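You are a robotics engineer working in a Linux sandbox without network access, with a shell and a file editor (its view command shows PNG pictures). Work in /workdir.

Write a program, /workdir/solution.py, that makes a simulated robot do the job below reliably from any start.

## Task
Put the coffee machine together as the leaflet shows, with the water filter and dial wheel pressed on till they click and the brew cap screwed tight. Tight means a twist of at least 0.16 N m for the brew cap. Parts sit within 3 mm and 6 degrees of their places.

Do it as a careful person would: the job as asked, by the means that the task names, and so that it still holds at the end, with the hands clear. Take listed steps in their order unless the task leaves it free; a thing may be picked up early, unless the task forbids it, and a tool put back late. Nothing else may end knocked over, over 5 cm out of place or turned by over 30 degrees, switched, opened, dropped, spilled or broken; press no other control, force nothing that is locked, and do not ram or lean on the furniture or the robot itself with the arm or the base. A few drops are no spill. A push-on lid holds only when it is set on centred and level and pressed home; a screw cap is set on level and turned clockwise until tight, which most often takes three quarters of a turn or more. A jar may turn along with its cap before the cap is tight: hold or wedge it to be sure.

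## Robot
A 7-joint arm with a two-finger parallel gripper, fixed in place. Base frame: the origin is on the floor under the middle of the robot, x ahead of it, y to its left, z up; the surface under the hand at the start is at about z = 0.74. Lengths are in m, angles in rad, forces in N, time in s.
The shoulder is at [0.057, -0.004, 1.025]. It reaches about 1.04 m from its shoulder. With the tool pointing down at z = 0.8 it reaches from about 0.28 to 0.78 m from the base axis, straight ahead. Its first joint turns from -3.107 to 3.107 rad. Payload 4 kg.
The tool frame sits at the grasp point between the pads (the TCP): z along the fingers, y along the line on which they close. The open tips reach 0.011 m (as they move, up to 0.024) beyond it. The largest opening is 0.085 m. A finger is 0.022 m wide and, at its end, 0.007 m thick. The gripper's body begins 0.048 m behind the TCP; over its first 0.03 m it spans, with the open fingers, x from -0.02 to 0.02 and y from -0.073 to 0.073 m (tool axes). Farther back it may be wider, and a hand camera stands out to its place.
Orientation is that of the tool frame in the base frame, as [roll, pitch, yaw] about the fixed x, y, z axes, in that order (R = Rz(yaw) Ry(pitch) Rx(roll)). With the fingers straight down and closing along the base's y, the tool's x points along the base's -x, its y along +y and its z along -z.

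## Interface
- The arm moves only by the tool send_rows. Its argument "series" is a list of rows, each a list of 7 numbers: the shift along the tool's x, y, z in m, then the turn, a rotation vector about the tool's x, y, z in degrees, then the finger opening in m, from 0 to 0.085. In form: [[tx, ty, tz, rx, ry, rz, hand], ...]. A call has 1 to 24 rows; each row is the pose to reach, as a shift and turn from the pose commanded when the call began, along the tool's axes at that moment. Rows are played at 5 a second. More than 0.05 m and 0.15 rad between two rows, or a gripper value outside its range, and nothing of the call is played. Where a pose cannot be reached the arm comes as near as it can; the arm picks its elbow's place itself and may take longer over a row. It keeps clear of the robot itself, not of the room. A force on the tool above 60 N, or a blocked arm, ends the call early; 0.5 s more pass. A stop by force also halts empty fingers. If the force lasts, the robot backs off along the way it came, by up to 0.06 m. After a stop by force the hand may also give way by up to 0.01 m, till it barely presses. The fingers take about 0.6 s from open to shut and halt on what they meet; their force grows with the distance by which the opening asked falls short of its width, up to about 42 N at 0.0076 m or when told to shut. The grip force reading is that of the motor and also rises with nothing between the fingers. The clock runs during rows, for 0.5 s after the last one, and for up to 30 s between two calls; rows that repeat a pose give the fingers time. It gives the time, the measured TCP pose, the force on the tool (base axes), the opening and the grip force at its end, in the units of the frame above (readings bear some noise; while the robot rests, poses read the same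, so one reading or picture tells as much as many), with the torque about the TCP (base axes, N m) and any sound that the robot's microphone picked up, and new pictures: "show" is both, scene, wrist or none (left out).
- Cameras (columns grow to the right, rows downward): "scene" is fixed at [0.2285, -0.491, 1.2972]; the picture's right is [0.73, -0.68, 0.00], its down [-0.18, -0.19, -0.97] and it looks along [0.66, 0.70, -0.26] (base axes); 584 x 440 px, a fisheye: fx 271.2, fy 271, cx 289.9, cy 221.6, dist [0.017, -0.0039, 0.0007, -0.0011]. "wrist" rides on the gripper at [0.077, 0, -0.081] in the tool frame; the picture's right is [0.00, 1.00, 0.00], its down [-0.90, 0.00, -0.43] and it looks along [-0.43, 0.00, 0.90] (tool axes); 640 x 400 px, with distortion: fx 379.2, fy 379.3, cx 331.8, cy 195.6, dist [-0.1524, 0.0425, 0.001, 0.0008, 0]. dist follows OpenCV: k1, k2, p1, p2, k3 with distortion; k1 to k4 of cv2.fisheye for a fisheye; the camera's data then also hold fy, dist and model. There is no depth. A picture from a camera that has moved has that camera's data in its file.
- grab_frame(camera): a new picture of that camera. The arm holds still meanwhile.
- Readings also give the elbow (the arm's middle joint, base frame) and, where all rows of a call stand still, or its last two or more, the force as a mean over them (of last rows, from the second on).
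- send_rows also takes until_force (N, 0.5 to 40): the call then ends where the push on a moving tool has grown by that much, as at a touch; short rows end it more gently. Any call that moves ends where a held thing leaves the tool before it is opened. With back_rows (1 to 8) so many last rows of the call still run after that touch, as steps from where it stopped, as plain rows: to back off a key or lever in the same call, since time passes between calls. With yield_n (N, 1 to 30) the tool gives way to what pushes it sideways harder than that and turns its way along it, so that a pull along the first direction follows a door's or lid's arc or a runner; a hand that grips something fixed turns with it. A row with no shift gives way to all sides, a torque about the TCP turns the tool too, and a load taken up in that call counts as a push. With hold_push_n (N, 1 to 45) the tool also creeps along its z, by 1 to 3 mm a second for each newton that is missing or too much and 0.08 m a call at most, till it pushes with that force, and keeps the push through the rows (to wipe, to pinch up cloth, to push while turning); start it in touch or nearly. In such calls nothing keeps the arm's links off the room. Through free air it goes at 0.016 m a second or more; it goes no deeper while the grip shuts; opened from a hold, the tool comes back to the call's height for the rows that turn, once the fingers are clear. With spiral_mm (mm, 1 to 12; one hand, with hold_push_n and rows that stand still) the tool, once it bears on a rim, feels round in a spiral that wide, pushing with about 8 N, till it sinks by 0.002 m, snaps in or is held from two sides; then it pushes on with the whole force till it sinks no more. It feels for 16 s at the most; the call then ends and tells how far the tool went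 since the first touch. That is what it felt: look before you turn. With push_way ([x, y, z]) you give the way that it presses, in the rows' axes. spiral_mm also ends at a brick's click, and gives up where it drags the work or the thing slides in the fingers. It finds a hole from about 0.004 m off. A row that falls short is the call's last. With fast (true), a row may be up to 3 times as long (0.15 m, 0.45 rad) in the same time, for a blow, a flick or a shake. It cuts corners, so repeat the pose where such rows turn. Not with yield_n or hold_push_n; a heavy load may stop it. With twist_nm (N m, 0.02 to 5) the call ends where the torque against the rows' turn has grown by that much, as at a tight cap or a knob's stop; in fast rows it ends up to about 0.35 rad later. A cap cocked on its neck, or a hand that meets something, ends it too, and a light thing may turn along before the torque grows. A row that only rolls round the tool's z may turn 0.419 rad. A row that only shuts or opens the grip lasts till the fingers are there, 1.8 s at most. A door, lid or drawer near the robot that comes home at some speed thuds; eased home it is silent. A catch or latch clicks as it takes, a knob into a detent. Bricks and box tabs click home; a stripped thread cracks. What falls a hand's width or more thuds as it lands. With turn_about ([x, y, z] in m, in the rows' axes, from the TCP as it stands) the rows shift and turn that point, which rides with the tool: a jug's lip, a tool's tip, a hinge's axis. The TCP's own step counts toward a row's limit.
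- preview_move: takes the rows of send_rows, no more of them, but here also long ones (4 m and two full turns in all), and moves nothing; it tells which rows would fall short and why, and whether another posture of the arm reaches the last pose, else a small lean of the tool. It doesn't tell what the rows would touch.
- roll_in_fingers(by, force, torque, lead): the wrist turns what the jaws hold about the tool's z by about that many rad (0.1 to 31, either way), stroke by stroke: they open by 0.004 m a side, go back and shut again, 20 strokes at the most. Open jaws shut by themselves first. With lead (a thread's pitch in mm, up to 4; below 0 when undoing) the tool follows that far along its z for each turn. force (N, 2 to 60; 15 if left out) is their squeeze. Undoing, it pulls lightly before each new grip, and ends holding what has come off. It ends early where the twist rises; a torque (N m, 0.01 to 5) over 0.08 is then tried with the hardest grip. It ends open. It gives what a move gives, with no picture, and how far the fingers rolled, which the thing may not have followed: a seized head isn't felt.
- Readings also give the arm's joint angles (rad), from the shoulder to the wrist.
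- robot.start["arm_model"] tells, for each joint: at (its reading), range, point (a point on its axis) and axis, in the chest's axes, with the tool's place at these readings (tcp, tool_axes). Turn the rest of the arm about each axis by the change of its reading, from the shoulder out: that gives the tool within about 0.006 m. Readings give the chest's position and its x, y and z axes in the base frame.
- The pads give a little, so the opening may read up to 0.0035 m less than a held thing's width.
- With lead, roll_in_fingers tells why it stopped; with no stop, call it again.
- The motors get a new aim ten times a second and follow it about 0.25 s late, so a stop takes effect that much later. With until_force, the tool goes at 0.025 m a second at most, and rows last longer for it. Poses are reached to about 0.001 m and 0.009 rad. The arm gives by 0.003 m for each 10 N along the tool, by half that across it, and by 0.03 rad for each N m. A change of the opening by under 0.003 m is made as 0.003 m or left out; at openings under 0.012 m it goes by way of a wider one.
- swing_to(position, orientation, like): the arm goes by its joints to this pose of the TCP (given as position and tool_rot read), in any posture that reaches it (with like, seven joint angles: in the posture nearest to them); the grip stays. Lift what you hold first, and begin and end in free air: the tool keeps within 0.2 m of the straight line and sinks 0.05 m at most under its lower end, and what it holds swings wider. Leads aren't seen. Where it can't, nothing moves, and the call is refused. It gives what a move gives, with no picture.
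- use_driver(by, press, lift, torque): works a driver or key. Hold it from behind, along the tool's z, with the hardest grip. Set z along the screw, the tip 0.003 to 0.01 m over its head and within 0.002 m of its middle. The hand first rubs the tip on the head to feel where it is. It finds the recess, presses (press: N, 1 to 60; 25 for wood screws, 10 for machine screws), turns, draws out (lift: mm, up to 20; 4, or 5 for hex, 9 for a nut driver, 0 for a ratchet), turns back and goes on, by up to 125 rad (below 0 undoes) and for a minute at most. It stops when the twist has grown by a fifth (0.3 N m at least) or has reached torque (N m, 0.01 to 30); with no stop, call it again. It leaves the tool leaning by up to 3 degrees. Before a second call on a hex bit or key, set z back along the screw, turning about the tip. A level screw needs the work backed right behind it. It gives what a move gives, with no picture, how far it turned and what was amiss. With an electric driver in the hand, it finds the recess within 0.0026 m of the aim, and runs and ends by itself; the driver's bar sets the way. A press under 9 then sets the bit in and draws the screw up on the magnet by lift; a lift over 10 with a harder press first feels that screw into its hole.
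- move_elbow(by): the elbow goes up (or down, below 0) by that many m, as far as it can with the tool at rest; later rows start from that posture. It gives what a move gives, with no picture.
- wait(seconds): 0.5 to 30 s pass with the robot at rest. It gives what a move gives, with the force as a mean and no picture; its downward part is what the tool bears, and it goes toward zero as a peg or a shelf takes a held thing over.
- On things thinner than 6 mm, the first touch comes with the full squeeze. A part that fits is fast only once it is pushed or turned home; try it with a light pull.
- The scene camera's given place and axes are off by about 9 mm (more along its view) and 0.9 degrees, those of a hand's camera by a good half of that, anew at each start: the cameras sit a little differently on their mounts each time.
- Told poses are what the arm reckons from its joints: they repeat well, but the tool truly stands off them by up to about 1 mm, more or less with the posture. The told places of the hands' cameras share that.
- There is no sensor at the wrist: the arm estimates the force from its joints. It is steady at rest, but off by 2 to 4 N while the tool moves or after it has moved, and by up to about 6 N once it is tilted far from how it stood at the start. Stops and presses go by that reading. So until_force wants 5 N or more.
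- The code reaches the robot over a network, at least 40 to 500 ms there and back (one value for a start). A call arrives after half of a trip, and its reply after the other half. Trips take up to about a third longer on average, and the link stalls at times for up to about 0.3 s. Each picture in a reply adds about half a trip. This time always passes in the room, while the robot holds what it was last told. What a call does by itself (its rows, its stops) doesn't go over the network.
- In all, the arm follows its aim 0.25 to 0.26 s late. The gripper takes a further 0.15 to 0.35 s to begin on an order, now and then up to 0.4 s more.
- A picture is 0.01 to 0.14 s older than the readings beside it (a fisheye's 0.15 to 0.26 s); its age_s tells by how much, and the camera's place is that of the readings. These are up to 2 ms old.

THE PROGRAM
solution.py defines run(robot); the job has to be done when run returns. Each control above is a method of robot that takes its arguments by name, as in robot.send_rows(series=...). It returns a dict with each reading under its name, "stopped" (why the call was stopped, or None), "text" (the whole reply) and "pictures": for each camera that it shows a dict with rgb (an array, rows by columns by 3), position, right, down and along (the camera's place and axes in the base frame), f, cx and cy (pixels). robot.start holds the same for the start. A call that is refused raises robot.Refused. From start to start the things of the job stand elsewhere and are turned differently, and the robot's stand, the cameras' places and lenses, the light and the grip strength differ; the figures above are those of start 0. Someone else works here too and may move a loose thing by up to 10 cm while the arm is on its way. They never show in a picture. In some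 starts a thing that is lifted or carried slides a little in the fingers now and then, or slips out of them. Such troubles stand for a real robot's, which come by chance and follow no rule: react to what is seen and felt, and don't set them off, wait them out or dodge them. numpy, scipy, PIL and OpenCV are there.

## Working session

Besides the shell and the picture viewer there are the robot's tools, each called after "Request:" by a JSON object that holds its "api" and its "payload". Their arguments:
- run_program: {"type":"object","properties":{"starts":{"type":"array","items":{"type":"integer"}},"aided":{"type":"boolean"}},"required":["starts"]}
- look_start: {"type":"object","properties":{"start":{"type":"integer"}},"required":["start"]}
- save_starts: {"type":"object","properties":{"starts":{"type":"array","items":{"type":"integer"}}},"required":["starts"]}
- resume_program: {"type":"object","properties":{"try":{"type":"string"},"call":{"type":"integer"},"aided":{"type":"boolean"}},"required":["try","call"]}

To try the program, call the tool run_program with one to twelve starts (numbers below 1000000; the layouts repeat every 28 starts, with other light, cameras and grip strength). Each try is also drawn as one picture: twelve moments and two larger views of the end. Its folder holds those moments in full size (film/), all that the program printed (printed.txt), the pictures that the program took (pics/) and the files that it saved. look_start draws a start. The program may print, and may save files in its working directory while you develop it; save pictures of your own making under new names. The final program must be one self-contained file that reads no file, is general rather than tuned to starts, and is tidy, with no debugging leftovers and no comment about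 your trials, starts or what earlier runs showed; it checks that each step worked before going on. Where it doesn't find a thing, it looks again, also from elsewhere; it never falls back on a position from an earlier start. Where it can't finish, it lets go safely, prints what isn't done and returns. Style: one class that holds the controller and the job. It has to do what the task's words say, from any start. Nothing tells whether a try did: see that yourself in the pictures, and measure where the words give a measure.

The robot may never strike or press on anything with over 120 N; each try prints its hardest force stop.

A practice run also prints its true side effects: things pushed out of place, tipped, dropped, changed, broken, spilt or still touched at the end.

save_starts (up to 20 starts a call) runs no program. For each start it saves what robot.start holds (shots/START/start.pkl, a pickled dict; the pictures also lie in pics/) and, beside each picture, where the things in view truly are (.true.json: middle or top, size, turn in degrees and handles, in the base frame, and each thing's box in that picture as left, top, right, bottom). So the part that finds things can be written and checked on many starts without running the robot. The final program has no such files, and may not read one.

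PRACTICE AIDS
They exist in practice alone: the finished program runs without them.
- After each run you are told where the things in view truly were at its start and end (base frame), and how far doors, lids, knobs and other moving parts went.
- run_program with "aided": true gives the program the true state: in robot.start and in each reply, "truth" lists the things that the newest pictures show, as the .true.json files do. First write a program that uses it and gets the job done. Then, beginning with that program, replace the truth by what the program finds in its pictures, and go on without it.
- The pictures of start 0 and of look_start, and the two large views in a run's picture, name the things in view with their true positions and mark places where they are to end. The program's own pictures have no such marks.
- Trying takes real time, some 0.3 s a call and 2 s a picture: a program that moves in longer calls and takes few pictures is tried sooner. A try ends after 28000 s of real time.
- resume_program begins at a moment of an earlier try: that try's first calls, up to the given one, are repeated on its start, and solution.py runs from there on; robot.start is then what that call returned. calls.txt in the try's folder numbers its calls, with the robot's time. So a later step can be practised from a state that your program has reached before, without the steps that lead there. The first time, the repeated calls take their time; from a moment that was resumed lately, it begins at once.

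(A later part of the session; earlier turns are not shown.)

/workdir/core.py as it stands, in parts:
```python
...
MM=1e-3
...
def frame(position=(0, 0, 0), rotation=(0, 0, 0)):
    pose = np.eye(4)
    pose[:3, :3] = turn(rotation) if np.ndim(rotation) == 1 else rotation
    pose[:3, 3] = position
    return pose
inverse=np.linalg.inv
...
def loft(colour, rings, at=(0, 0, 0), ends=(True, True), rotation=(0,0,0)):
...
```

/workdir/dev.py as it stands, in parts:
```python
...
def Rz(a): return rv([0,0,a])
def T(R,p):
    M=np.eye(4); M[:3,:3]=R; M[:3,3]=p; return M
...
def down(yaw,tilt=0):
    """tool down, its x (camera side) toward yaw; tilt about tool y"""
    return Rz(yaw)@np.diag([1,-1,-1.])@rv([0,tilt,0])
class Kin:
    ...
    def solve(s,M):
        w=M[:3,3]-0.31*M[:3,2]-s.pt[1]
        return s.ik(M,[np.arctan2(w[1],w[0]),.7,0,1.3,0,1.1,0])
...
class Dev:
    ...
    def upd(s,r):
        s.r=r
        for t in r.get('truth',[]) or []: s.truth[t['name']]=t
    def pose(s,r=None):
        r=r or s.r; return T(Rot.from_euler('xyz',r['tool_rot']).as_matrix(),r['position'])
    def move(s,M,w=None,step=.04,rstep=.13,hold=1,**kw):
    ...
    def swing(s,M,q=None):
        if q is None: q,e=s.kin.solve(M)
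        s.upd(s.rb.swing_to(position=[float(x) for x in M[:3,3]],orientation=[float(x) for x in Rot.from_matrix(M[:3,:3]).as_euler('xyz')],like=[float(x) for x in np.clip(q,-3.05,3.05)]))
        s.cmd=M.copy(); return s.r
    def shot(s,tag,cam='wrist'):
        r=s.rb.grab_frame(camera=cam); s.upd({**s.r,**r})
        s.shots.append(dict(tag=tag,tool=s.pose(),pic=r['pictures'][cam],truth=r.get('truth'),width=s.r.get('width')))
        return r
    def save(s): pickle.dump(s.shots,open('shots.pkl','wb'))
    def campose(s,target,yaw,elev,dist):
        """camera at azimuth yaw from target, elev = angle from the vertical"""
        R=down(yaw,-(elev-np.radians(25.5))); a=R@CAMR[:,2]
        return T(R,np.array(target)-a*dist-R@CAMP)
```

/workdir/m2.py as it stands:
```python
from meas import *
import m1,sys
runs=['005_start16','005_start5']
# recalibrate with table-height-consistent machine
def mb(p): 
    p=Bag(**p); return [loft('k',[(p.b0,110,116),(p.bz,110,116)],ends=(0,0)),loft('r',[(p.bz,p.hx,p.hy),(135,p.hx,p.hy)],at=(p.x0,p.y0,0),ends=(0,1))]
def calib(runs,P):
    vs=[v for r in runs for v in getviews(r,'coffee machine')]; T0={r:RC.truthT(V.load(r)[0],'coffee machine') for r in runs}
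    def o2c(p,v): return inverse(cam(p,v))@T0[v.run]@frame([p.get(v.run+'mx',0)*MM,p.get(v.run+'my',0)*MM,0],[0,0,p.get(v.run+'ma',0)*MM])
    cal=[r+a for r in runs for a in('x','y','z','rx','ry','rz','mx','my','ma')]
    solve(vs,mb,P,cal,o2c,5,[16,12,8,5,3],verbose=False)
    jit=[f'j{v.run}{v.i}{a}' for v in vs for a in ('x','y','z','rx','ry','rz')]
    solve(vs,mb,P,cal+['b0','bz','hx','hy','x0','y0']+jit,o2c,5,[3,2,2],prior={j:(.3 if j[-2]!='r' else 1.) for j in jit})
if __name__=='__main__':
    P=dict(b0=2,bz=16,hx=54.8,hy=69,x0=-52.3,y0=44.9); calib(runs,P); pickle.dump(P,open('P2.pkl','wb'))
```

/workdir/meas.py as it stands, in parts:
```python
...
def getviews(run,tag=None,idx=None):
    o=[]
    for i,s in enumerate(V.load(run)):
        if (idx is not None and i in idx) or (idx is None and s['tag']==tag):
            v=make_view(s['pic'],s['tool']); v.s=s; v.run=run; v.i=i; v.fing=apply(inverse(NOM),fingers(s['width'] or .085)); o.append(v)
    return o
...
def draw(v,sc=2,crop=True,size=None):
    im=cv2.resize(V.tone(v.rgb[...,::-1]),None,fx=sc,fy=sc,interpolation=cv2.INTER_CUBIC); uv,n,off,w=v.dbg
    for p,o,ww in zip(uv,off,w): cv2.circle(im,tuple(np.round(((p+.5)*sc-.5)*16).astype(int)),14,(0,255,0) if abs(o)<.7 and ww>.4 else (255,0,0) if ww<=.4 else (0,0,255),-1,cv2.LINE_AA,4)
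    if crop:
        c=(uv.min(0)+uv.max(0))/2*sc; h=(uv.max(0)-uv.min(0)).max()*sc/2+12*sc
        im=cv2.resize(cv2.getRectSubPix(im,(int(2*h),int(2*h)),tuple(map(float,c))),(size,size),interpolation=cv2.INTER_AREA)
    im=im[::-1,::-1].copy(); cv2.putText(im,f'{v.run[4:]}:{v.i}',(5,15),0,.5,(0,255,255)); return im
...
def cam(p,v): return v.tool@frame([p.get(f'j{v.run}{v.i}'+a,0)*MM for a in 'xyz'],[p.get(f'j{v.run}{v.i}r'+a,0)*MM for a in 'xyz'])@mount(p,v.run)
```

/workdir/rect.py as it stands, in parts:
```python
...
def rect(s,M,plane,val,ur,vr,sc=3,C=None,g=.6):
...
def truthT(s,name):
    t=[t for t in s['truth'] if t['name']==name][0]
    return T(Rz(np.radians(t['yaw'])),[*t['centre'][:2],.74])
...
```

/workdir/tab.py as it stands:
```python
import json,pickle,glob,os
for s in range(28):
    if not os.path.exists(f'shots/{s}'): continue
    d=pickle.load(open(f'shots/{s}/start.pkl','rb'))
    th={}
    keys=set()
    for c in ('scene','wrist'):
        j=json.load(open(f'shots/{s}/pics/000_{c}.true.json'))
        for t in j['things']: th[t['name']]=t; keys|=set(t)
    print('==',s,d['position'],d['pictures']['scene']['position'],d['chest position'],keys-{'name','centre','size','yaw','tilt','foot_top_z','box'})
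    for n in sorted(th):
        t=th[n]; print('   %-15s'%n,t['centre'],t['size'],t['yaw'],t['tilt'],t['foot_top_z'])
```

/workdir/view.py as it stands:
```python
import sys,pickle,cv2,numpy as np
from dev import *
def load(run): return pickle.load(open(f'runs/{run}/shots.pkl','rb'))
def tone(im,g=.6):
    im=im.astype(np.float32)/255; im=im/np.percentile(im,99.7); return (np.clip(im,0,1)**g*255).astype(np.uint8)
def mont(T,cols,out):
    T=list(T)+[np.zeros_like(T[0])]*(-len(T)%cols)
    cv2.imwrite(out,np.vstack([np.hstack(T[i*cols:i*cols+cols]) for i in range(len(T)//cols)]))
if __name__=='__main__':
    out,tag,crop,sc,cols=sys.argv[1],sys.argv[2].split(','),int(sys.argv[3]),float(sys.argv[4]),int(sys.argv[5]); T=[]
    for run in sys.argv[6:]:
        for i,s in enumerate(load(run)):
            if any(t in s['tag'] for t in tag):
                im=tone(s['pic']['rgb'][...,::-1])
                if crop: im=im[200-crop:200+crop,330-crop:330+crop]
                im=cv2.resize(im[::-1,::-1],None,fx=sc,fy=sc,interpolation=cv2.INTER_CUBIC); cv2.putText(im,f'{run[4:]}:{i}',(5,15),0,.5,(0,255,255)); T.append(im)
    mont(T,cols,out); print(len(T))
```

View /workdir/a.png

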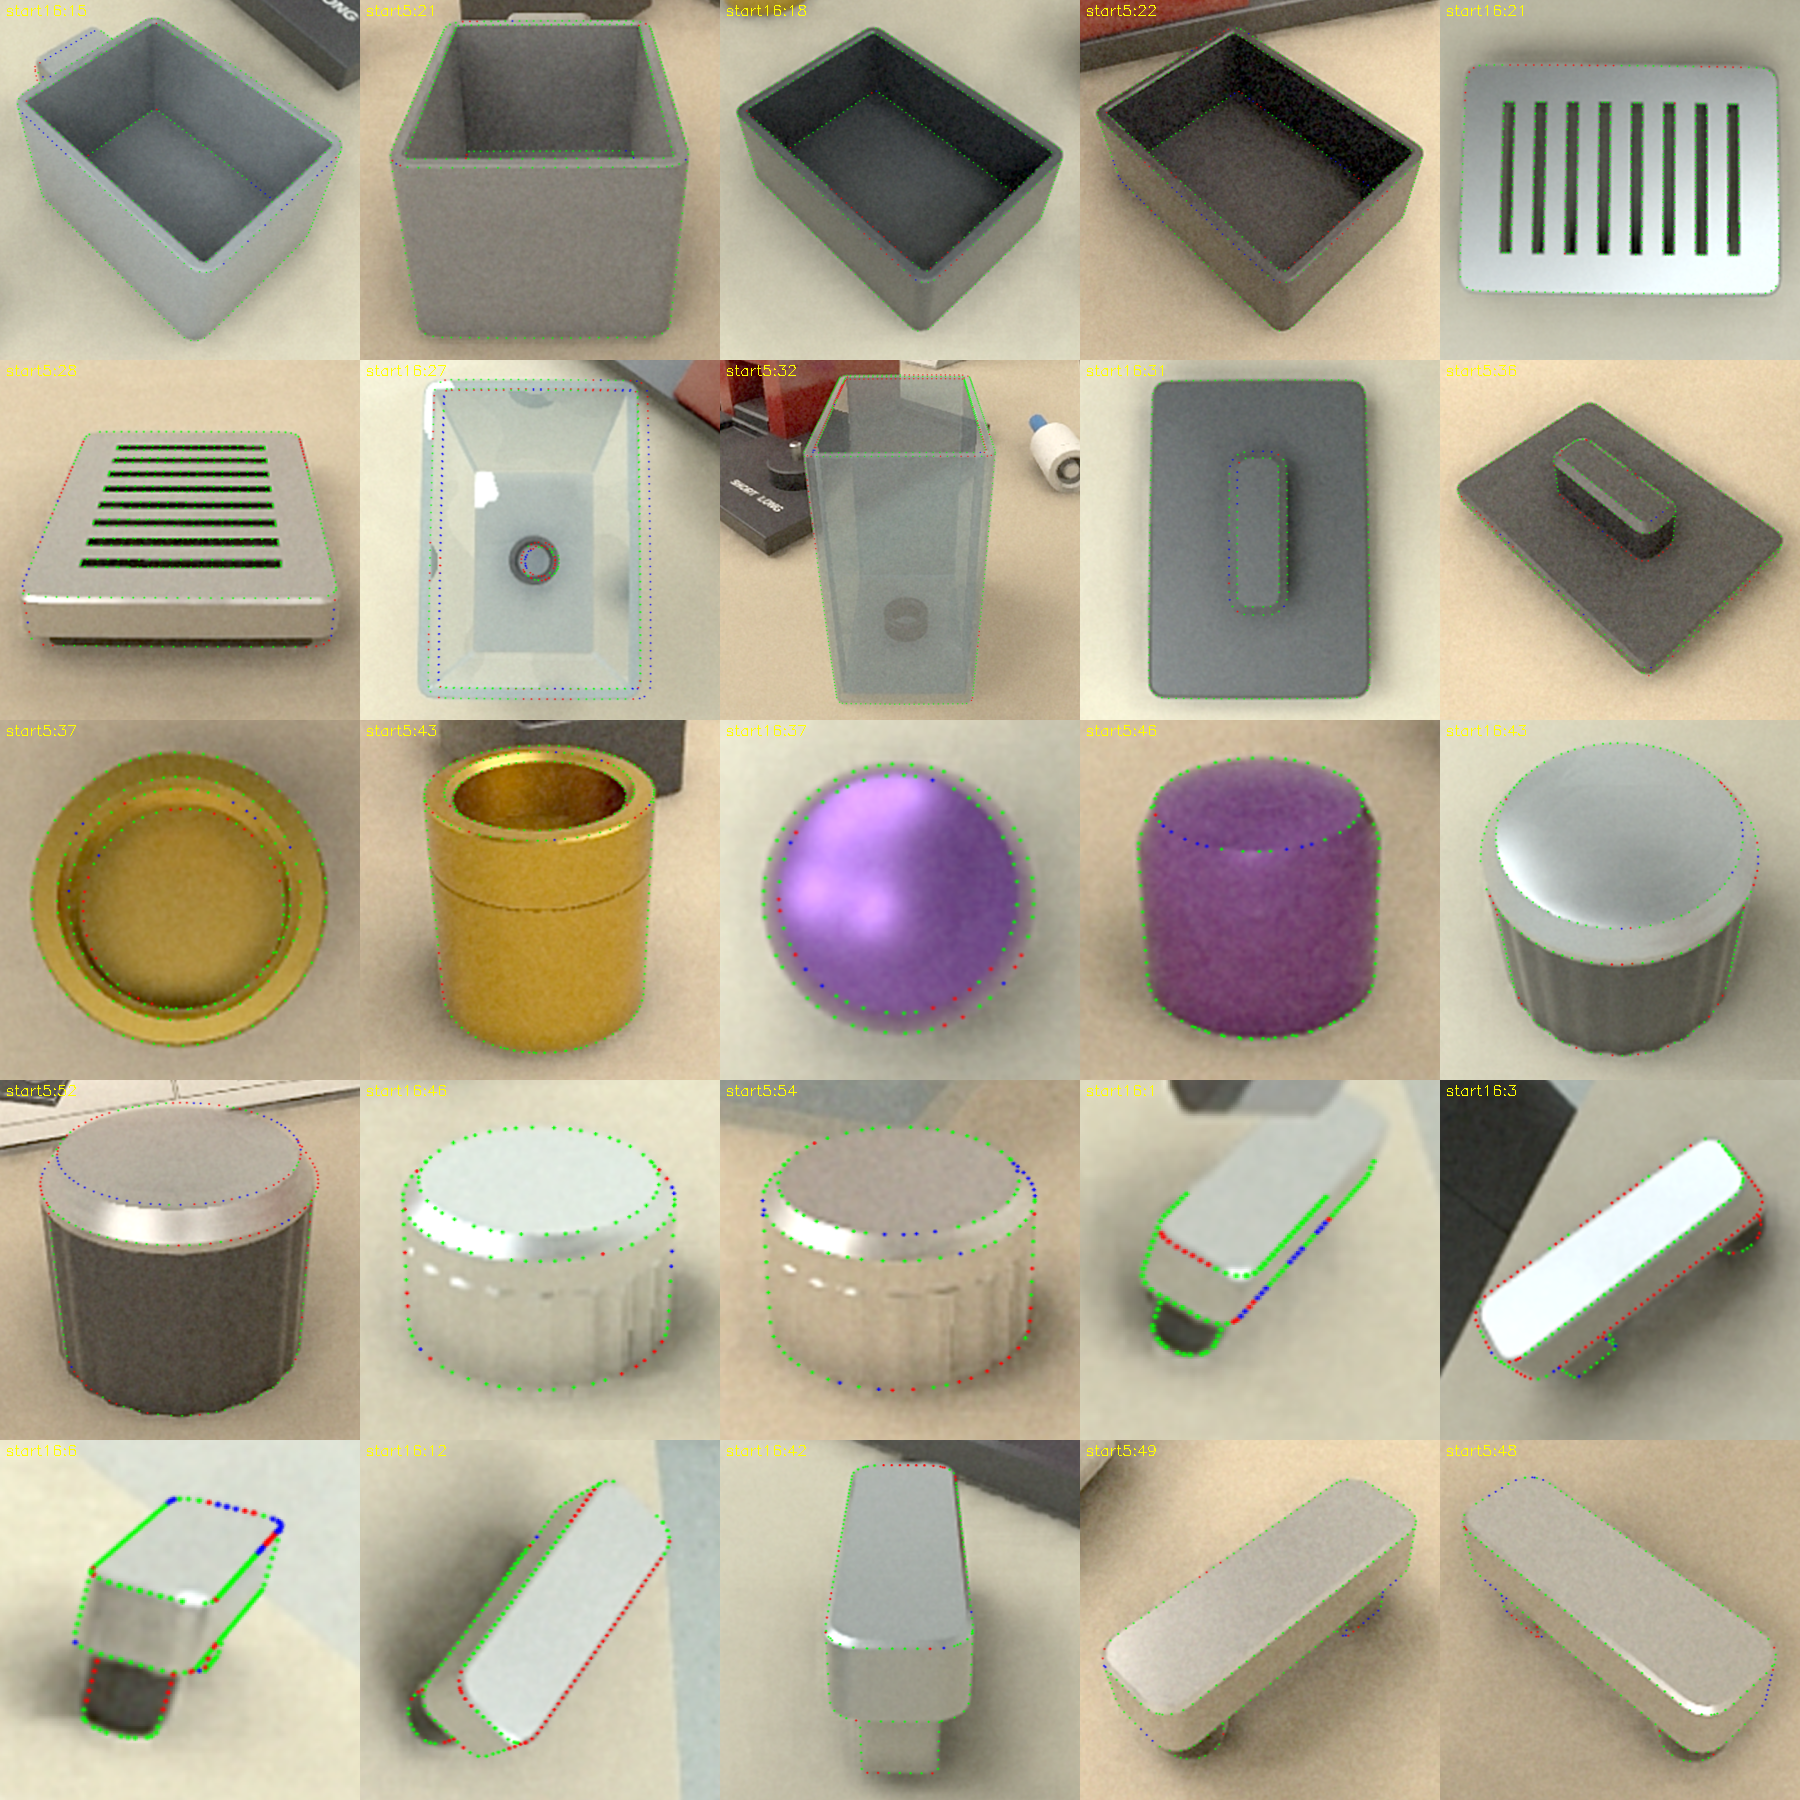

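```bash
cd /workdir; cat > solution.py <<'E'
import sys,time; sys.path.insert(0,'/workdir')
from dev import *
def run(robot):
    t0=time.time()
    d=Dev(robot)
    def goto(M,z=1.0):
        q,e=d.kin.solve(M)
        if e>2e-3 or abs(q[6])>3.0: print('skip',e,q.round(2)); return False
        up=d.cmd.copy(); up[2,3]=max(up[2,3],z); d.move(up,hold=0)
        H=M.copy(); H[2,3]=max(H[2,3],z)
        try: d.swing(H)
        except robot.Refused as ex: print('refused',ex); return False
        d.move(M,hold=2)
        return True
    m=d.truth['coffee machine']; R=Rz(np.radians(m['yaw'])); c=np.array([*m['centre'][:2],0.74]); ya=np.radians(m['yaw'])
    V=[((0,0,.05),a,el,.36) for a in (-90,0,90,180) for el in (10,35)]
    V+=[((-.052,-.02,.045),-90,68,.22),((-.052,-.02,.045),-80,62,.22),((-.052,-.02,.045),-100,62,.22)]
    for p,a,el,dist in V:
        if goto(d.campose(c+R@np.array(p),ya+np.radians(a),np.radians(el),dist)): d.shot('coffee machine')
    for n in ('water filter','coffee spout','dial wheel'):
        t=d.truth[n]; c=np.array(t['centre']); ya=np.radians(t['yaw'])
        for a,el in ((0,5),(45,45),(135,45),(225,45),(315,45),(0,64),(90,60),(180,64),(270,60)):
            M=d.campose(c,ya+np.radians(a),np.radians(el),.17)
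            pts=np.array([[x,y,z] for x in(-.04,0,.05,.11) for y in (-.07,0,.07) for z in (0.02,-.05,-.12,-.2) if not (z>0 and x!=0)])@M[:3,:3].T+M[:3,3]
            bad=False
            for o in d.truth.values():
                if o is t: continue
                l=(pts-o['centre'])@Rz(np.radians(o['yaw']))
                if (np.abs(l)<np.array(o['size'])/2+.02).all(1).any(): bad=True
            if not bad and goto(M,.96): d.shot(n)
    sc=robot.start['pictures']['scene']; a=sc['along'].copy()
    p=sc['position']+a*.27-[0,0,.06]; az=np.arctan2(a[1],a[0])
    for yaw,ws in ((az+np.pi/2,(.085,)),(az,(.085,.058,.032,.014)),(az+np.pi,(.085,))):
        if goto(T(down(yaw),p)):
            for w in ws: d.move(d.cmd,w=w,hold=6); d.shot('hand','scene'); d.shot('fing')
    d.save()
    if goto(T(down(0),[.42,-.42,.80]),.95):
        for w in (.085,.07,.058,.044,.032,.014,0):
            d.move(T(down(0),[.42,-.42,.772]),w=w,hold=5)
            r=d.move(T(down(0),[.42,-.42,.745]),step=.0012,hold=0,until_force=6); print(w,r['width'],r['position'],r['force'],r['grasp_force'])
            r=robot.wait(seconds=.5); print('   ',r['position'],r['force']); d.upd(r); d.cmd=d.pose()
        print(r['text']); print(list(r))
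    print(time.time()-t0)
E
python3 tab.py | grep -A13 '== 16\|== 23\|== 27\|== 24' | grep '==\|filter\|spout\|dial\|lid\|tank\|machine'
```

```text
== 16 [0.4815, 0.2501, 1.0576] [ 0.3934 -0.4898  1.2964] [0.0001, -0.0, 1.0249] set()
   coffee machine  [0.506, 0.031, 0.811] [0.22, 0.232, 0.143] -174.0 0 [0.74, 0.883]
   coffee spout    [0.327, -0.103, 0.756] [0.024, 0.078, 0.032] 143.0 0 [0.74, 0.772]
   tank lid        [0.435, -0.321, 0.752] [0.085, 0.058, 0.025] -150.0 0 [0.74, 0.765]
   water filter    [0.701, -0.206, 0.758] [0.036, 0.036, 0.099] -140.0 90 [0.74, 0.776]
   water tank      [0.52, -0.175, 0.797] [0.085, 0.058, 0.115] -48.0 0 [0.74, 0.855]
== 17 [0.4896, 0.0042, 1.0672] [ 0.4102 -0.493   1.297 ] [-0.0001, 0.0001, 1.025] set()
== 23 [0.472, -0.2694, 1.0449] [0.2269 0.5013 1.4499] [0.0001, -0.0, 1.0248] set()
   coffee machine  [0.434, -0.047, 0.811] [0.22, 0.232, 0.143] -7.0 0 [0.74, 0.883]
   coffee spout    [0.553, -0.277, 0.756] [0.024, 0.078, 0.032] 99.0 0 [0.74, 0.772]
   dial wheel      [0.569, -0.222, 0.749] [0.032, 0.032, 0.019] 0.0 0 [0.74, 0.759]
   tank lid        [0.551, -0.412, 0.752] [0.085, 0.058, 0.025] -68.0 0 [0.74, 0.765]
   water filter    [0.404, -0.283, 0.758] [0.036, 0.036, 0.099] -6.0 90 [0.74, 0.776]
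   water tank      [0.731, -0.018, 0.797] [0.085, 0.058, 0.115] 170.0 0 [0.74, 0.855]
== 24 [0.4549, -0.2001, 1.0391] [0.2267 0.5006 1.4496] [0.0, 0.0001, 1.0249] set()
   coffee machine  [0.507, -0.044, 0.811] [0.22, 0.232, 0.143] 1.0 0 [0.74, 0.883]
   coffee spout    [0.384, -0.388, 0.756] [0.024, 0.078, 0.032] -112.0 0 [0.74, 0.772]
   dial wheel      [0.339, 0.007, 0.749] [0.032, 0.032, 0.019] 107.0 0 [0.74, 0.759]
   tank lid        [0.578, -0.262, 0.752] [0.085, 0.058, 0.025] 157.0 0 [0.74, 0.765]
   water filter    [0.598, -0.412, 0.758] [0.036, 0.036, 0.099] 89.0 90 [0.74, 0.776]
   water tank      [0.378, -0.235, 0.797] [0.085, 0.058, 0.115] 39.0 0 [0.74, 0.855]
== 25 [0.154, 0.3431, 1.1311] [0.3994 0.6483 1.2878] [0.0, 0.0, 1.0247] set()
== 27 [0.4556, 0.0637, 1.0498] [ 0.4095 -0.492   1.2973] [-0.0, 0.0, 1.0249] set()
   coffee machine  [0.549, 0.022, 0.811] [0.22, 0.232, 0.143] -104.0 0 [0.74, 0.883]
   coffee spout    [0.671, -0.293, 0.756] [0.024, 0.078, 0.032] -105.0 0 [0.74, 0.772]
   dial wheel      [0.36, -0.037, 0.749] [0.032, 0.032, 0.019] 12.0 0 [0.74, 0.759]
   tank lid        [0.483, -0.185, 0.752] [0.085, 0.058, 0.025] -155.0 0 [0.74, 0.765]
   water filter    [0.466, -0.349, 0.758] [0.036, 0.036, 0.099] -161.0 90 [0.74, 0.776]
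   water tank      [0.602, -0.2, 0.797] [0.085, 0.058, 0.115] -70.0 0 [0.74, 0.855]
```

```bash
cd /workdir; sed -i 's/\[.42,-.42,/[.34,.12,/g' solution.py; python3 tab.py | grep -A12 '== 17'
```

```text
== 17 [0.4896, 0.0042, 1.0672] [ 0.4102 -0.493   1.297 ] [-0.0001, 0.0001, 1.025] set()
   brew cap        [0.615, 0.084, 0.766] [0.06, 0.06, 0.052] 155.0 0 [0.74, 0.792]
   brew chamber    [0.392, 0.258, 0.764] [0.044, 0.044, 0.048] 44.0 0 [0.74, 0.788]
   capsule bin     [0.41, 0.354, 0.762] [0.056, 0.087, 0.045] -176.0 0 [0.74, 0.785]
   coffee capsule  [0.668, 0.323, 0.755] [0.032, 0.032, 0.03] 152.0 0 [0.74, 0.77]
   coffee machine  [0.465, -0.099, 0.811] [0.22, 0.232, 0.143] -86.0 0 [0.74, 0.883]
   coffee spout    [0.385, -0.359, 0.756] [0.024, 0.078, 0.032] 15.0 0 [0.74, 0.772]
   dial wheel      [0.473, -0.327, 0.749] [0.032, 0.032, 0.019] 93.0 0 [0.74, 0.759]
   drip cup        [0.479, 0.14, 0.756] [0.058, 0.08, 0.032] 89.0 0 [0.74, 0.772]
   drip grid       [0.625, 0.227, 0.747] [0.058, 0.08, 0.014] -164.0 0 [0.74, 0.754]
   tank lid        [0.544, -0.453, 0.752] [0.085, 0.058, 0.025] -22.0 0 [0.74, 0.765]
   water filter    [0.717, -0.26, 0.758] [0.036, 0.036, 0.099] 150.0 90 [0.74, 0.776]
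   water tank      [0.671, -0.146, 0.797] [0.085, 0.058, 0.115] 100.0 0 [0.74, 0.855]
```

Request:
{"api": "run_program", "payload": {"starts": [17], "aided": true}}

```text
start 17: the program ran to its end; ended at 271 s after 106 calls; force stops 0; side effects: none; picture: runs/006_start17/film.png
truly, at the start (base frame, m): coffee machine middle [0.465, -0.099, 0.811], turned -86.0 degrees; capsule bin middle [0.41, 0.354, 0.762], turned -176.0 degrees; drip cup middle [0.479, 0.14, 0.756], turned 89.0 degrees; drip grid middle [0.625, 0.227, 0.747], turned -164.0 degrees; water tank middle [0.671, -0.146, 0.797], turned 100.0 degrees; tank lid middle [0.544, -0.453, 0.752], turned -22.0 degrees; brew chamber middle [0.392, 0.258, 0.764], turned 44.0 degrees; coffee capsule middle [0.668, 0.323, 0.755], turned 152.0 degrees; coffee spout middle [0.385, -0.359, 0.756], turned 15.0 degrees; water filter middle [0.717, -0.26, 0.758], turned 150.0 degrees; brew cap middle [0.615, 0.084, 0.766], turned 155.0 degrees; dial wheel middle [0.473, -0.327, 0.749], turned 93.0 degrees
truly, at the end (base frame, m): coffee machine middle [0.465, -0.099, 0.811], turned -86.0 degrees; capsule bin middle [0.41, 0.354, 0.762], turned -176.0 degrees; drip cup middle [0.479, 0.14, 0.756], turned 89.0 degrees; drip grid middle [0.625, 0.227, 0.747], turned -164.0 degrees; water tank middle [0.671, -0.146, 0.797], turned 100.0 degrees; tank lid middle [0.544, -0.453, 0.752], turned -22.0 degrees; brew chamber middle [0.392, 0.258, 0.764], turned 44.0 degrees; coffee capsule middle [0.668, 0.323, 0.755], turned 152.0 degrees; water filter middle [0.717, -0.26, 0.758], turned 150.0 degrees; brew cap middle [0.615, 0.084, 0.766], turned 155.0 degrees; dial wheel middle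 [0.473, -0.327, 0.749], turned 93.0 degrees
1.23  0.13  0.15 -0.16  2.01  1.07]
skip 0.25978155045452045 [-0.59  1.23  0.14  0.15 -0.18  2.01 -2.08]
STOP stopped in row 21: the force on the tool changed by as much as was asked; the commanded pose now lies on the row's line, as far along as the tool got
0.085 0.0852 [0.3402, 0.1197, 0.7513] [-2.1, 0.0, 2.0] 0.1
    [0.3402, 0.1198, 0.7513] [-2.2, 0.0, 1.9]
STOP stopped in row 16: the force on the tool changed by as much as was asked; the commanded pose now lies on the row's line, as far along as the tool got
0.07 0.0703 [0.3398, 0.1201, 0.7566] [-1.8, 0.4, 0.1] 0.2
    [0.3398, 0.1201, 0.7566] [-1.6, 0.7, 0.1]
STOP stopped in row 12: the force on the tool changed by as much as was asked; the commanded pose now lies on the row's line, as far along as the tool got
0.058 0.0583 [0.34, 0.1201, 0.7598] [0.6, -0.3, 1.8] 0.0
    [0.3401, 0.1202, 0.7599] [0.5, -0.1, 1.6]
STOP stopped in row 10: the force on the tool changed by as much as was asked; the commanded pose now lies on the row's line, as far along as the tool got
0.044 0.0444 [0.3401, 0.1198, 0.7623] [0.6, -0.7, 0.4] 0.0
    [0.3402, 0.1198, 0.7623] [0.4, -0.7, 0.1]
STOP stopped in row 10: the force on the tool changed by as much as was asked; the commanded pose now lies on the row's line, as far along as the tool got
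0.032 0.0324 [0.3404, 0.12, 0.7635] [0.4, -1.3, 1.0] 0.0
    [0.3404, 0.1199, 0.7635] [0.2, -1.2, 0.9]
STOP stopped in row 9: the force on the tool changed by as much as was asked; the commanded pose now lies on the row's line, as far along as the tool got
0.014 0.0144 [0.3398, 0.1199, 0.7647] [-2.5, -0.4, 0.9] 0.1
    [0.3397, 0.1199, 0.7647] [-2.7, -0.4, 0.7]
STOP stopped in row 9: the force on the tool changed by as much as was asked; the commanded pose now lies on the row's line, as far along as the tool got
0 0.0 [0.3399, 0.1199, 0.7644] [0.3, -0.5, 0.7] 24.0
    [0.3399, 0.1199, 0.7644] [0.4, -0.6, 0.6]
t: 270.9
position: [0.3399, 0.1199, 0.7644]
tool_rot: [3.142, 0.0, -0.005]
force: [0.4, -0.6, 0.6]
mean force: [0.27, -0.56, 0.6]
moment: [0.43, 0.03, 0.05]
width: 0.0
grasp_force: 24.8
joint angles: [0.401, 0.572, 0.0, 2.321, -0.002, 0.248, -0.403]
elbow: [0.272, 0.084, 1.379]
chest position: [-0.0001, 0.0001, 1.025]
chest axes: [[1.0, 0.0, 0.0], [0.0, 1.0, 0.0], [0.0, 0.0, 1.0]]
['stopped', 'text', 't', 'position', 'tool_rot', 'force', 'mean force', 'moment', 'width', 'grasp_force', 'joint angles', 'elbow', 'chest position', 'chest axes', 'truth', 'pictures']
252.5218768119812
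```

```bash
cd /workdir; cat > h1.py <<'E'
from view import *
S=load('006_start17'); Ts=[]
def fproj(pic,P):
    q=(P-pic['position'])@np.column_stack([pic['right'],pic['down'],pic['along']]); r=np.hypot(q[...,0],q[...,1]); th=np.arctan2(r,q[...,2]); k=pic['dist']
    td=th*(1+k[0]*th**2+k[1]*th**4+k[2]*th**6+k[3]*th**8)
    return np.stack([pic['f']*td*q[...,0]/r+pic['cx'],pic['fy']*td*q[...,1]/r+pic['cy']],-1)
for s in S:
    if s['tag']!='hand': continue
    M=s['tool']; side=abs(M[:3,0]@s['pic']['along'])<.3; sc=2
    U,W=np.meshgrid(np.arange(-130,130,1/sc),np.arange(-240,40,1/sc)); Z=0*U
    P=np.stack((U,Z,W) if side else (Z,U,W),-1)/1000@M[:3,:3].T+M[:3,3]
    im=cv2.remap(tone(s['pic']['rgb'][...,::-1],.5),fproj(s['pic'],P).astype(np.float32),None,cv2.INTER_CUBIC); o=im.copy()
    for a in range(-240,200,20):
        x=(a+130)*sc;y=(a+240)*sc; cv2.line(o,(x,0),(x,999),(0,255,0)); cv2.line(o,(0,y),(999,y),(0,255,0))
    im=cv2.addWeighted(im,.8,o,.2,0)
    for a in range(-240,200,20): cv2.putText(im,str(a),((a+130)*sc-8,12),0,.35,(255,0,0)); cv2.putText(im,str(a),(0,(a+240)*sc+4),0,.35,(255,0,0))
    Ts.append(im); print(s['width'],(np.linalg.inv(M)@[*s['pic']['position'],1]).round(3))
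mont(Ts,3,'a.png')
E
python3 h1.py; python3 view.py b.png fing 0 0.7 4 006_start17;  python3 view.py c.png filter,spout,dial 140 1.05 6 006_start17
```

```text
12Traceback (most recent call last):
  File "/workdir/h1.py", line 18, in <module>
    mont(Ts,3,'a.png')
    ~~~~^^^^^^^^^^^^^^
  File "/workdir/view.py", line 7, in mont
    T=list(T)+[np.zeros_like(T[0])]*(-len(T)%cols)
                             ~^^^
IndexError: list index out of range
Traceback (most recent call last):
  File "/workdir/view.py", line 17, in <module>
    mont(T,cols,out); print(len(T))
    ~~~~^^^^^^^^^^^^
  File "/workdir/view.py", line 7, in mont
    T=list(T)+[np.zeros_like(T[0])]*(-len(T)%cols)
                             ~^^^
IndexError: list index out of range
```

View /workdir/a.png

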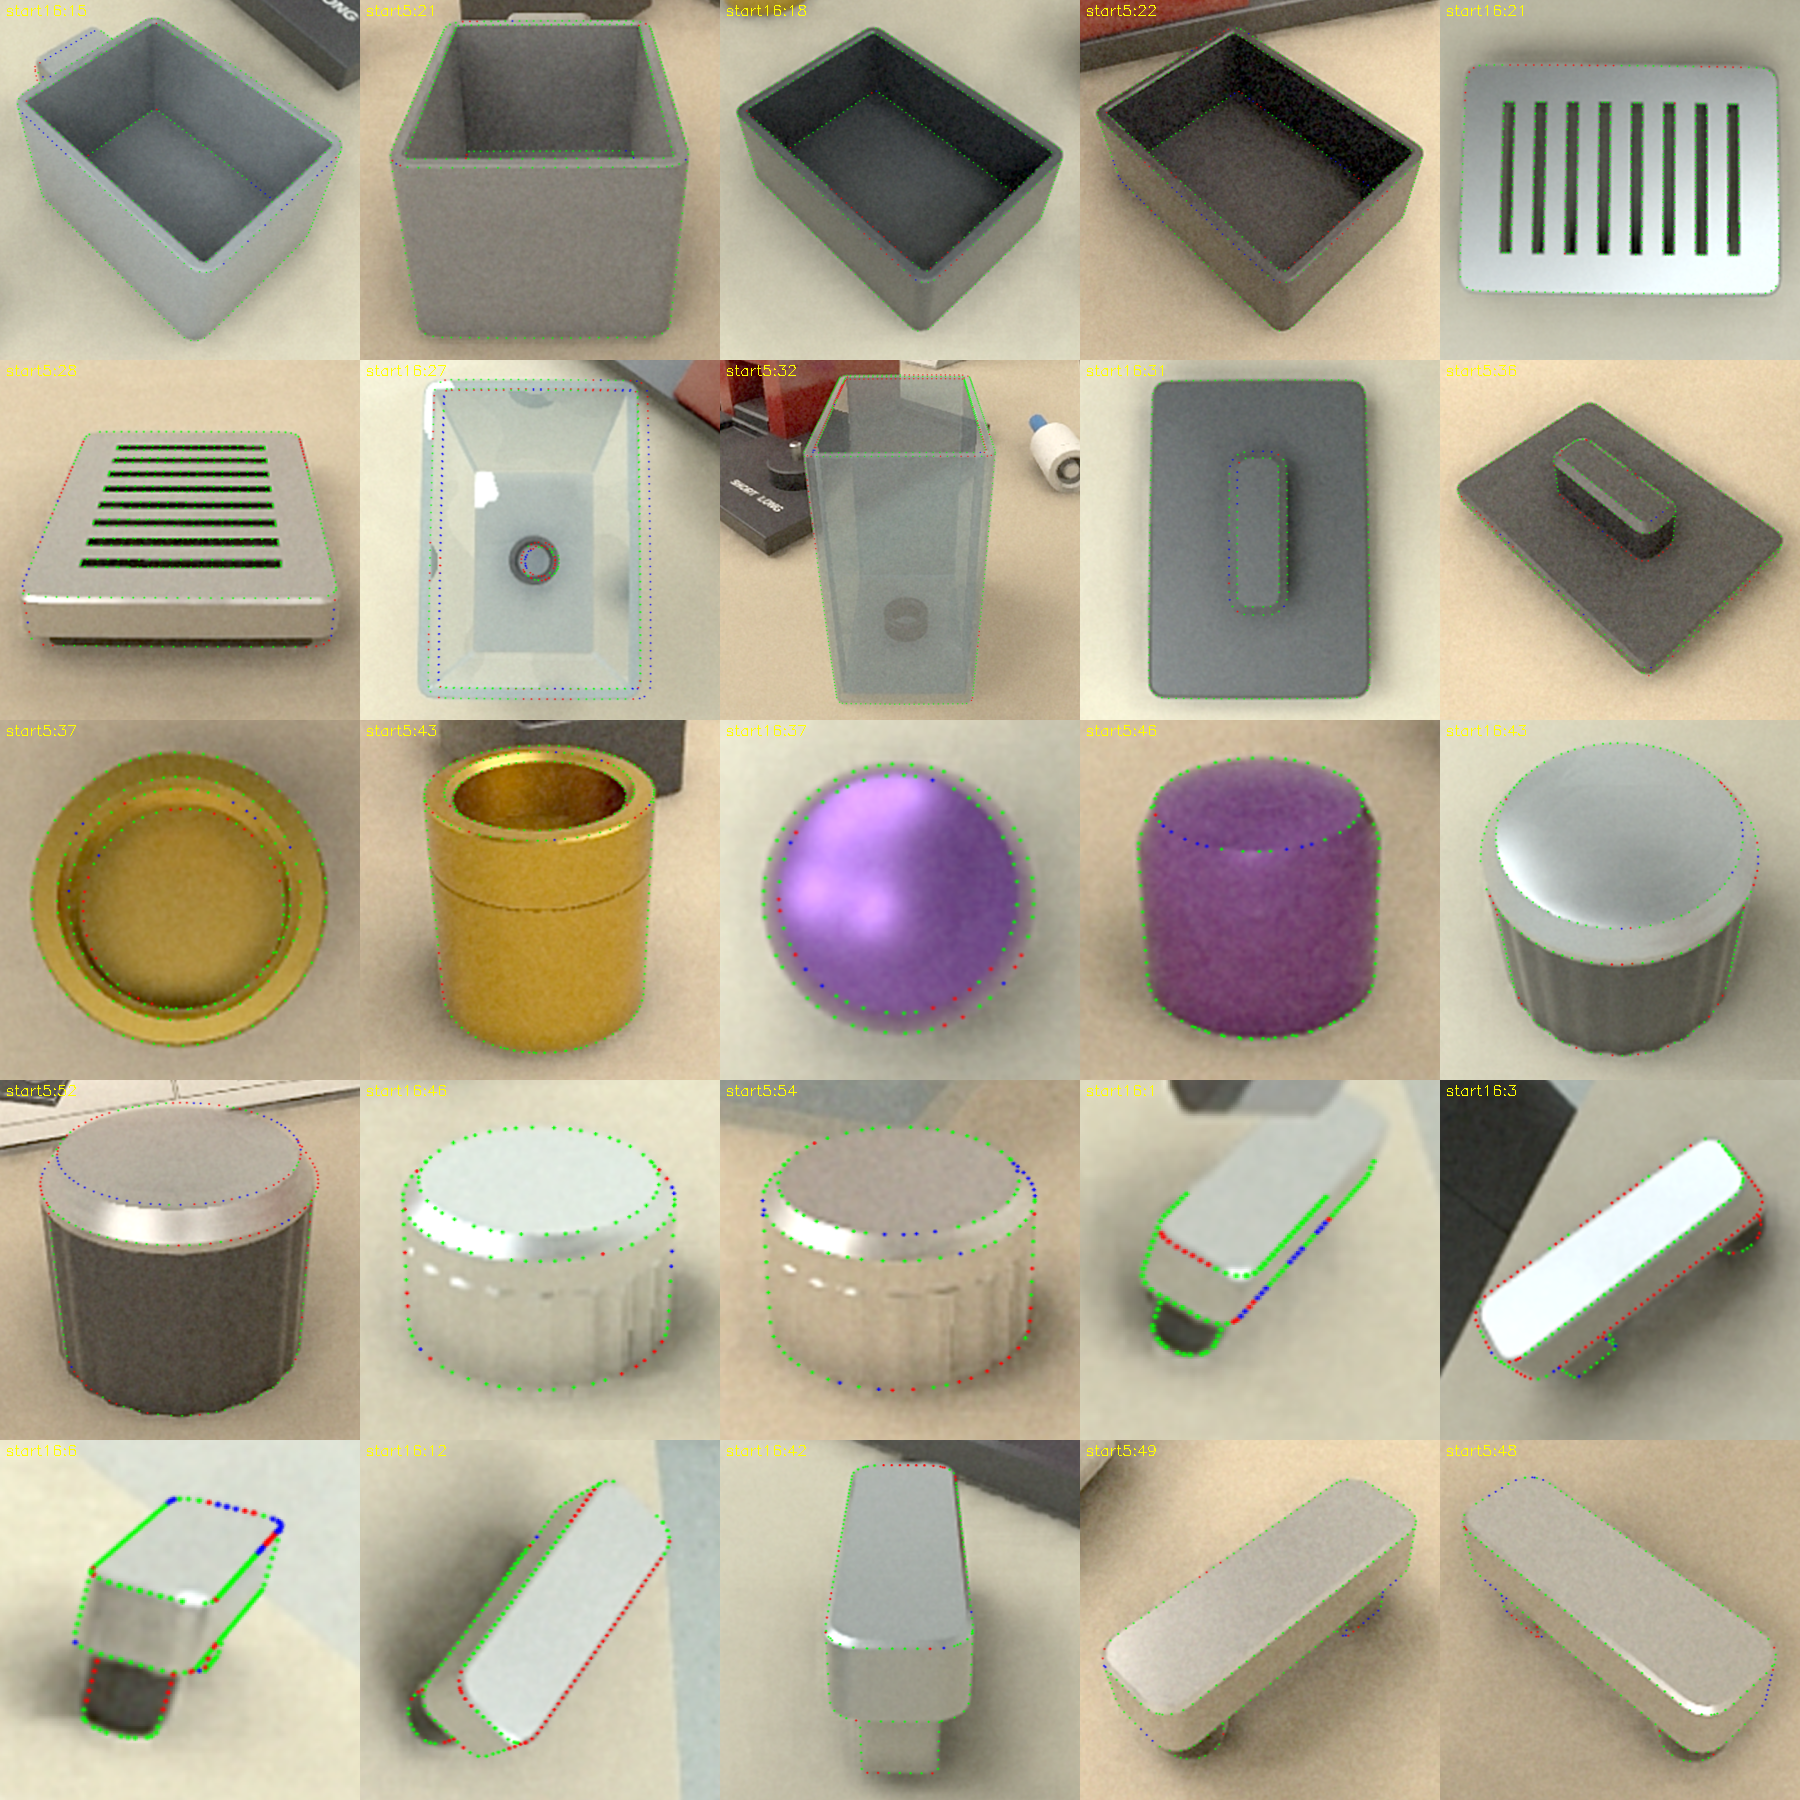

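View /workdir/c.png

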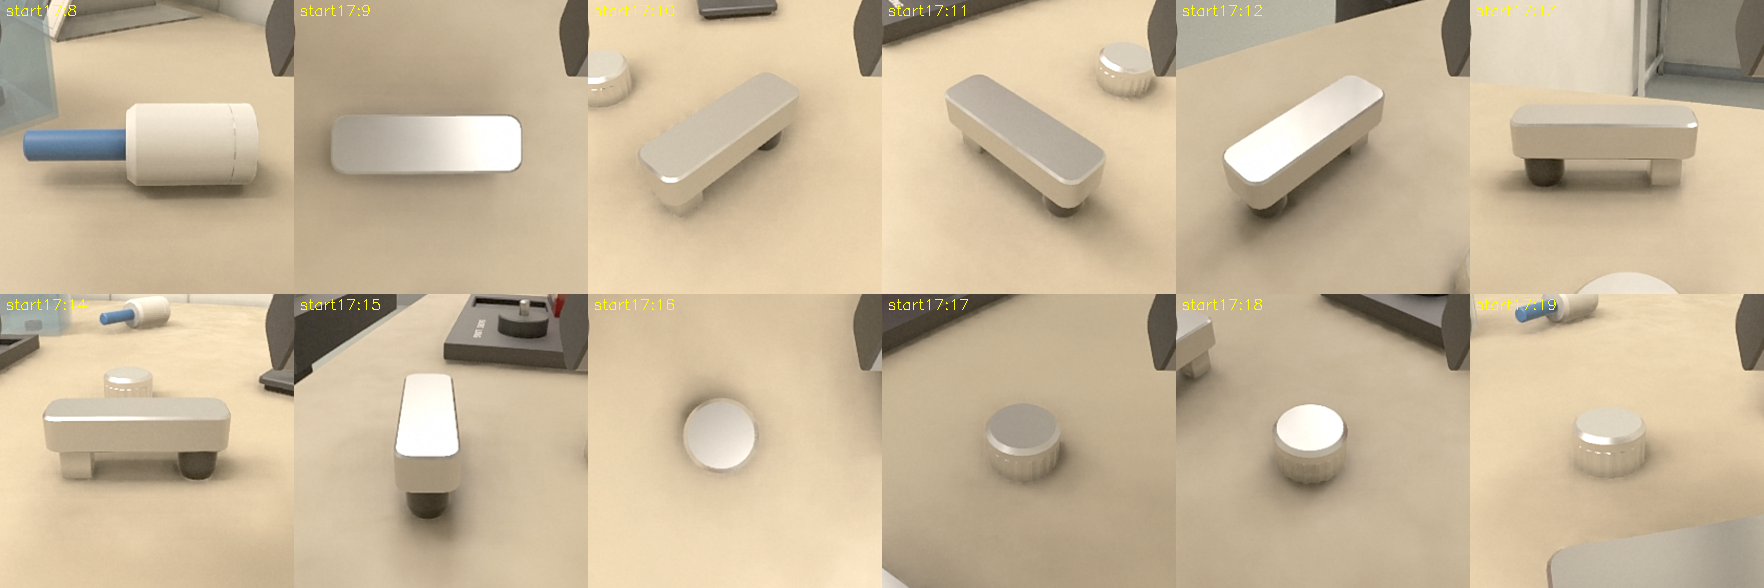

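```bash
cd /workdir; python3 - <<'E'
import re
s=open('h1.py').read()
s=s.replace("S=load('006_start17'); Ts=[]","""Ts=[];S=[]
for k in range(28):
    d=pickle.load(open(f'shots/{k}/start.pkl','rb')); M=T(Rot.from_euler('xyz',d['tool_rot']).as_matrix(),d['position']); e=(np.linalg.inv(M)@[*d['pictures']['scene']['position'],1])[:3]
    if k in (1,0,17,27,10,8,14,20,9,21,23,24,25,3,16): S.append(dict(tag='hand',tool=M,pic=d['pictures']['scene'],width=k,e=e))
def inside(s):
    uv=fproj(s['pic'],s['tool'][:3,3]-s['tool'][:3,2]*.1); return 20<uv[0]<560 and 30<uv[1]<400
""").replace("for s in S:\n","for s in [s for s in S if inside(s)][:8]:\n").replace("abs(M[:3,0]@s['pic']['along'])<.3","abs(s['e'][1])>abs(s['e'][0])").replace("mont(Ts,3","Ts=[cv2.resize(t,None,fx=.85,fy=.85) for t in Ts]; mont(Ts,4")
open('h1.py','w').write(s)
E
python3 h1.py
cat > m4.py <<'E'
from meas import *
import m2,m3
r='006_start17'; C=pickle.load(open('P2.pkl','rb')); m2.calib([r,'005_start16','005_start5'],C); pickle.dump(C,open('P2.pkl','wb'))
ims=[]
m3.PARTS['coffee spout']=(dict(hx=12,hy=39,z0=17,h=32,r=6,c=1,pg=7,py=26,nr=8,nb=6,ny=-27,pc=1),lambda p:[loft('',[(p.z0,p.hx,p.hy,p.r),(p.h-p.c,p.hx,p.hy,p.r),(p.h,p.hx-p.c,p.hy-p.c,p.r-p.c)]),loft('',[(0,p.pg-p.pc,p.pg-p.pc),(p.pc,p.pg,p.pg),(p.z0,p.pg,p.pg)],at=(0,p.py,0)),loft('',[(0,p.nb),(8,p.nr),(p.z0,p.nr)],at=(0,p.ny,0))])
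m3.PARTS['water filter']=(dict(r=18,z0=-49.5,z1=4,z2=7,r2=15,sr=7,z3=49.5,c=1.5),lambda p:[loft('',[(p.z0,p.r-p.c),(p.z0+p.c,p.r),(p.z1,p.r),(p.z2,p.r2)],at=(0,0,18),rotation=(np.pi/2,0,0)),loft('',[(p.z2,p.sr),(p.z3,p.sr)],at=(0,0,18),rotation=(np.pi/2,0,0))])
for name in ('coffee spout','water filter','dial wheel'):
    P,f=m3.PARTS[name]; vs=getviews(r,name); dims=list(P); P={**C,**P}
    if name=='water filter': vs+=getviews('005_start16',idx=[13,4]); dims.remove('z3')
    T0={v.run:RC.truthT(v.s,name) for v in vs}
    if name=='water filter': print(T0)
    def o2c(p,v): return inverse(cam(p,v))@T0[v.run]@frame([p.get(v.run+'ox',0)*MM,p.get(v.run+'oy',0)*MM,0],[0,0,p.get(v.run+'oa',0)*MM])
    ps=[r+a for r in T0 for a in ('ox','oy','oa')]; jit=[f'j{v.run}{v.i}{a}' for v in vs for a in 'xyz']
    print(name); solve(vs,m3.B(f),P,ps+jit,o2c,1.5,[5,4],prior={j:.3 for j in jit},verbose=False)
    solve(vs,m3.B(f),P,dims+ps+jit,o2c,1.5,[5,4,3,3,2,2],prior={j:.3 for j in jit})
    ims+=[draw(v,4,True,400) for v in (vs[4:6] if name=='coffee spout' else vs[:3] if name=='water filter' else [])]
S=V.load('005_start16'); v=getviews('005_start16',idx=[6])[0]; M=RC.truthT(S[6],'coffee machine')@frame([.0005,-.0004,0])
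ims.append(RC.rect(S[6],M,'z',26.5,(-110,10),(-40,80),400/120,cam(C,v),.4)[:400,:400])
ims.append(RC.rect(S[6],M,'y',-24,(-90,-10),(5,85),5,cam(C,v),.4)[:400,:400])
v=getviews('005_start16',idx=[27])[0]; ims.append(RC.rect(S[27],RC.truthT(S[27],'water tank'),'z',115,(-50,50),(-50,50),4,cam(C,v),.9)[:400,:400])
V.mont(ims,4,'b.png')
E
python3 m4.py | sed 's/00._start/s/g' | cut -c1-1200
```

```text
0 [ 0.227 -0.553 -0.253  1.   ]
1 [ 0.274 -0.281 -0.257  1.   ]
3 [ 0.201 -0.609 -0.268  1.   ]
8 [-0.006  0.808 -0.328  1.   ]
9 [ 0.391  0.516 -0.415  1.   ]
10 [-0.294  0.28  -0.376  1.   ]
14 [-0.078  0.787 -0.362  1.   ]
16 [ 0.087 -0.74  -0.238  1.   ]
med resid 0.199 n=9961
s17x=-2.51(0.44), s17y=1.26(0.25), s17z=-6.83(0.15), s17rx=18.34(0.70), s17ry=-6.78(1.20), s17rz=-0.12(2.53), s17mx=0.31(0.14), s17my=1.02(0.14), s17ma=5.80(2.74), s16x=-1.59(0.20), s16y=0.70(0.14), s16z=3.26(0.11), s16rx=-5.51(0.50), s16ry=4.92(0.66), s16rz=-4.94(0.96), s16mx=0.49(0.10), s16my=-0.36(0.10), s16ma=1.67(1.09), s5x=-5.95(0.21), s5y=-0.28(0.14), s5z=4.55(0.11), s5rx=7.70(0.48), s5ry=5.81(0.67), s5rz=-1.25(1.01), s5mx=0.20(0.09), s5my=0.48(0.10), s5ma=0.89(1.15), b0=3.10(0.12), bz=15.96(0.07), hx=54.81(0.02), hy=68.97(0.03), x0=-52.33(0.04), y0=44.84(0.04)
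coffee spout
med resid 0.142 n=2316
hx=12.14(0.02), hy=39.31(0.05), z0=16.80(0.13), h=32.00(0.12), r=6.46(0.13), c=1.04(0.02), pg=6.70(0.07), py=27.15(0.09), nr=8.81(0.11), nb=7.40(0.11), ny=-27.26(0.09), pc=0.71(0.20), s17ox=0.00(0.12), s17oy=-0.28(0.12), s17oa=3.14(0.74)
{'s17': array([[-0.8660254, -0.5      ,  0.       ,  0.717    ],
       [ 0.5      , -0.8660254,  0.       , -0.26     ],
       [ 0.       ,  0.       ,  1.       ,  0.74     ],
       [ 0.       ,  0.       ,  0.       ,  1.       ]]), 's16': array([[-0.76604444,  0.64278761,  0.        ,  0.701     ],
       [-0.64278761, -0.76604444, -0.        , -0.206     ],
       [-0.        ,  0.        ,  1.        ,  0.74      ],
       [ 0.        ,  0.        ,  0.        ,  1.        ]])}
water filter
med resid 0.533 n=152
r=17.61(0.13), z0=-46.02(1.15), z1=9.38(0.87), z2=10.21(1.15), r2=14.17(30.00), sr=6.99(0.23), c=1.38(0.15), s17ox=-0.58(0.37), s17oy=2.99(1.30), s17oa=-11.19(5.54), s16ox=-0.82(0.33), s16oy=4.54(0.82), s16oa=-61.33(9.47)
dial wheel
med resid 0.127 n=613
r=16.15(0.04), z1=16.64(0.14), r2=14.15(0.04), h=18.77(0.13), s17ox=-0.97(0.16), s17oy=-0.90(0.18), s17oa=-8.91(21.88)
```

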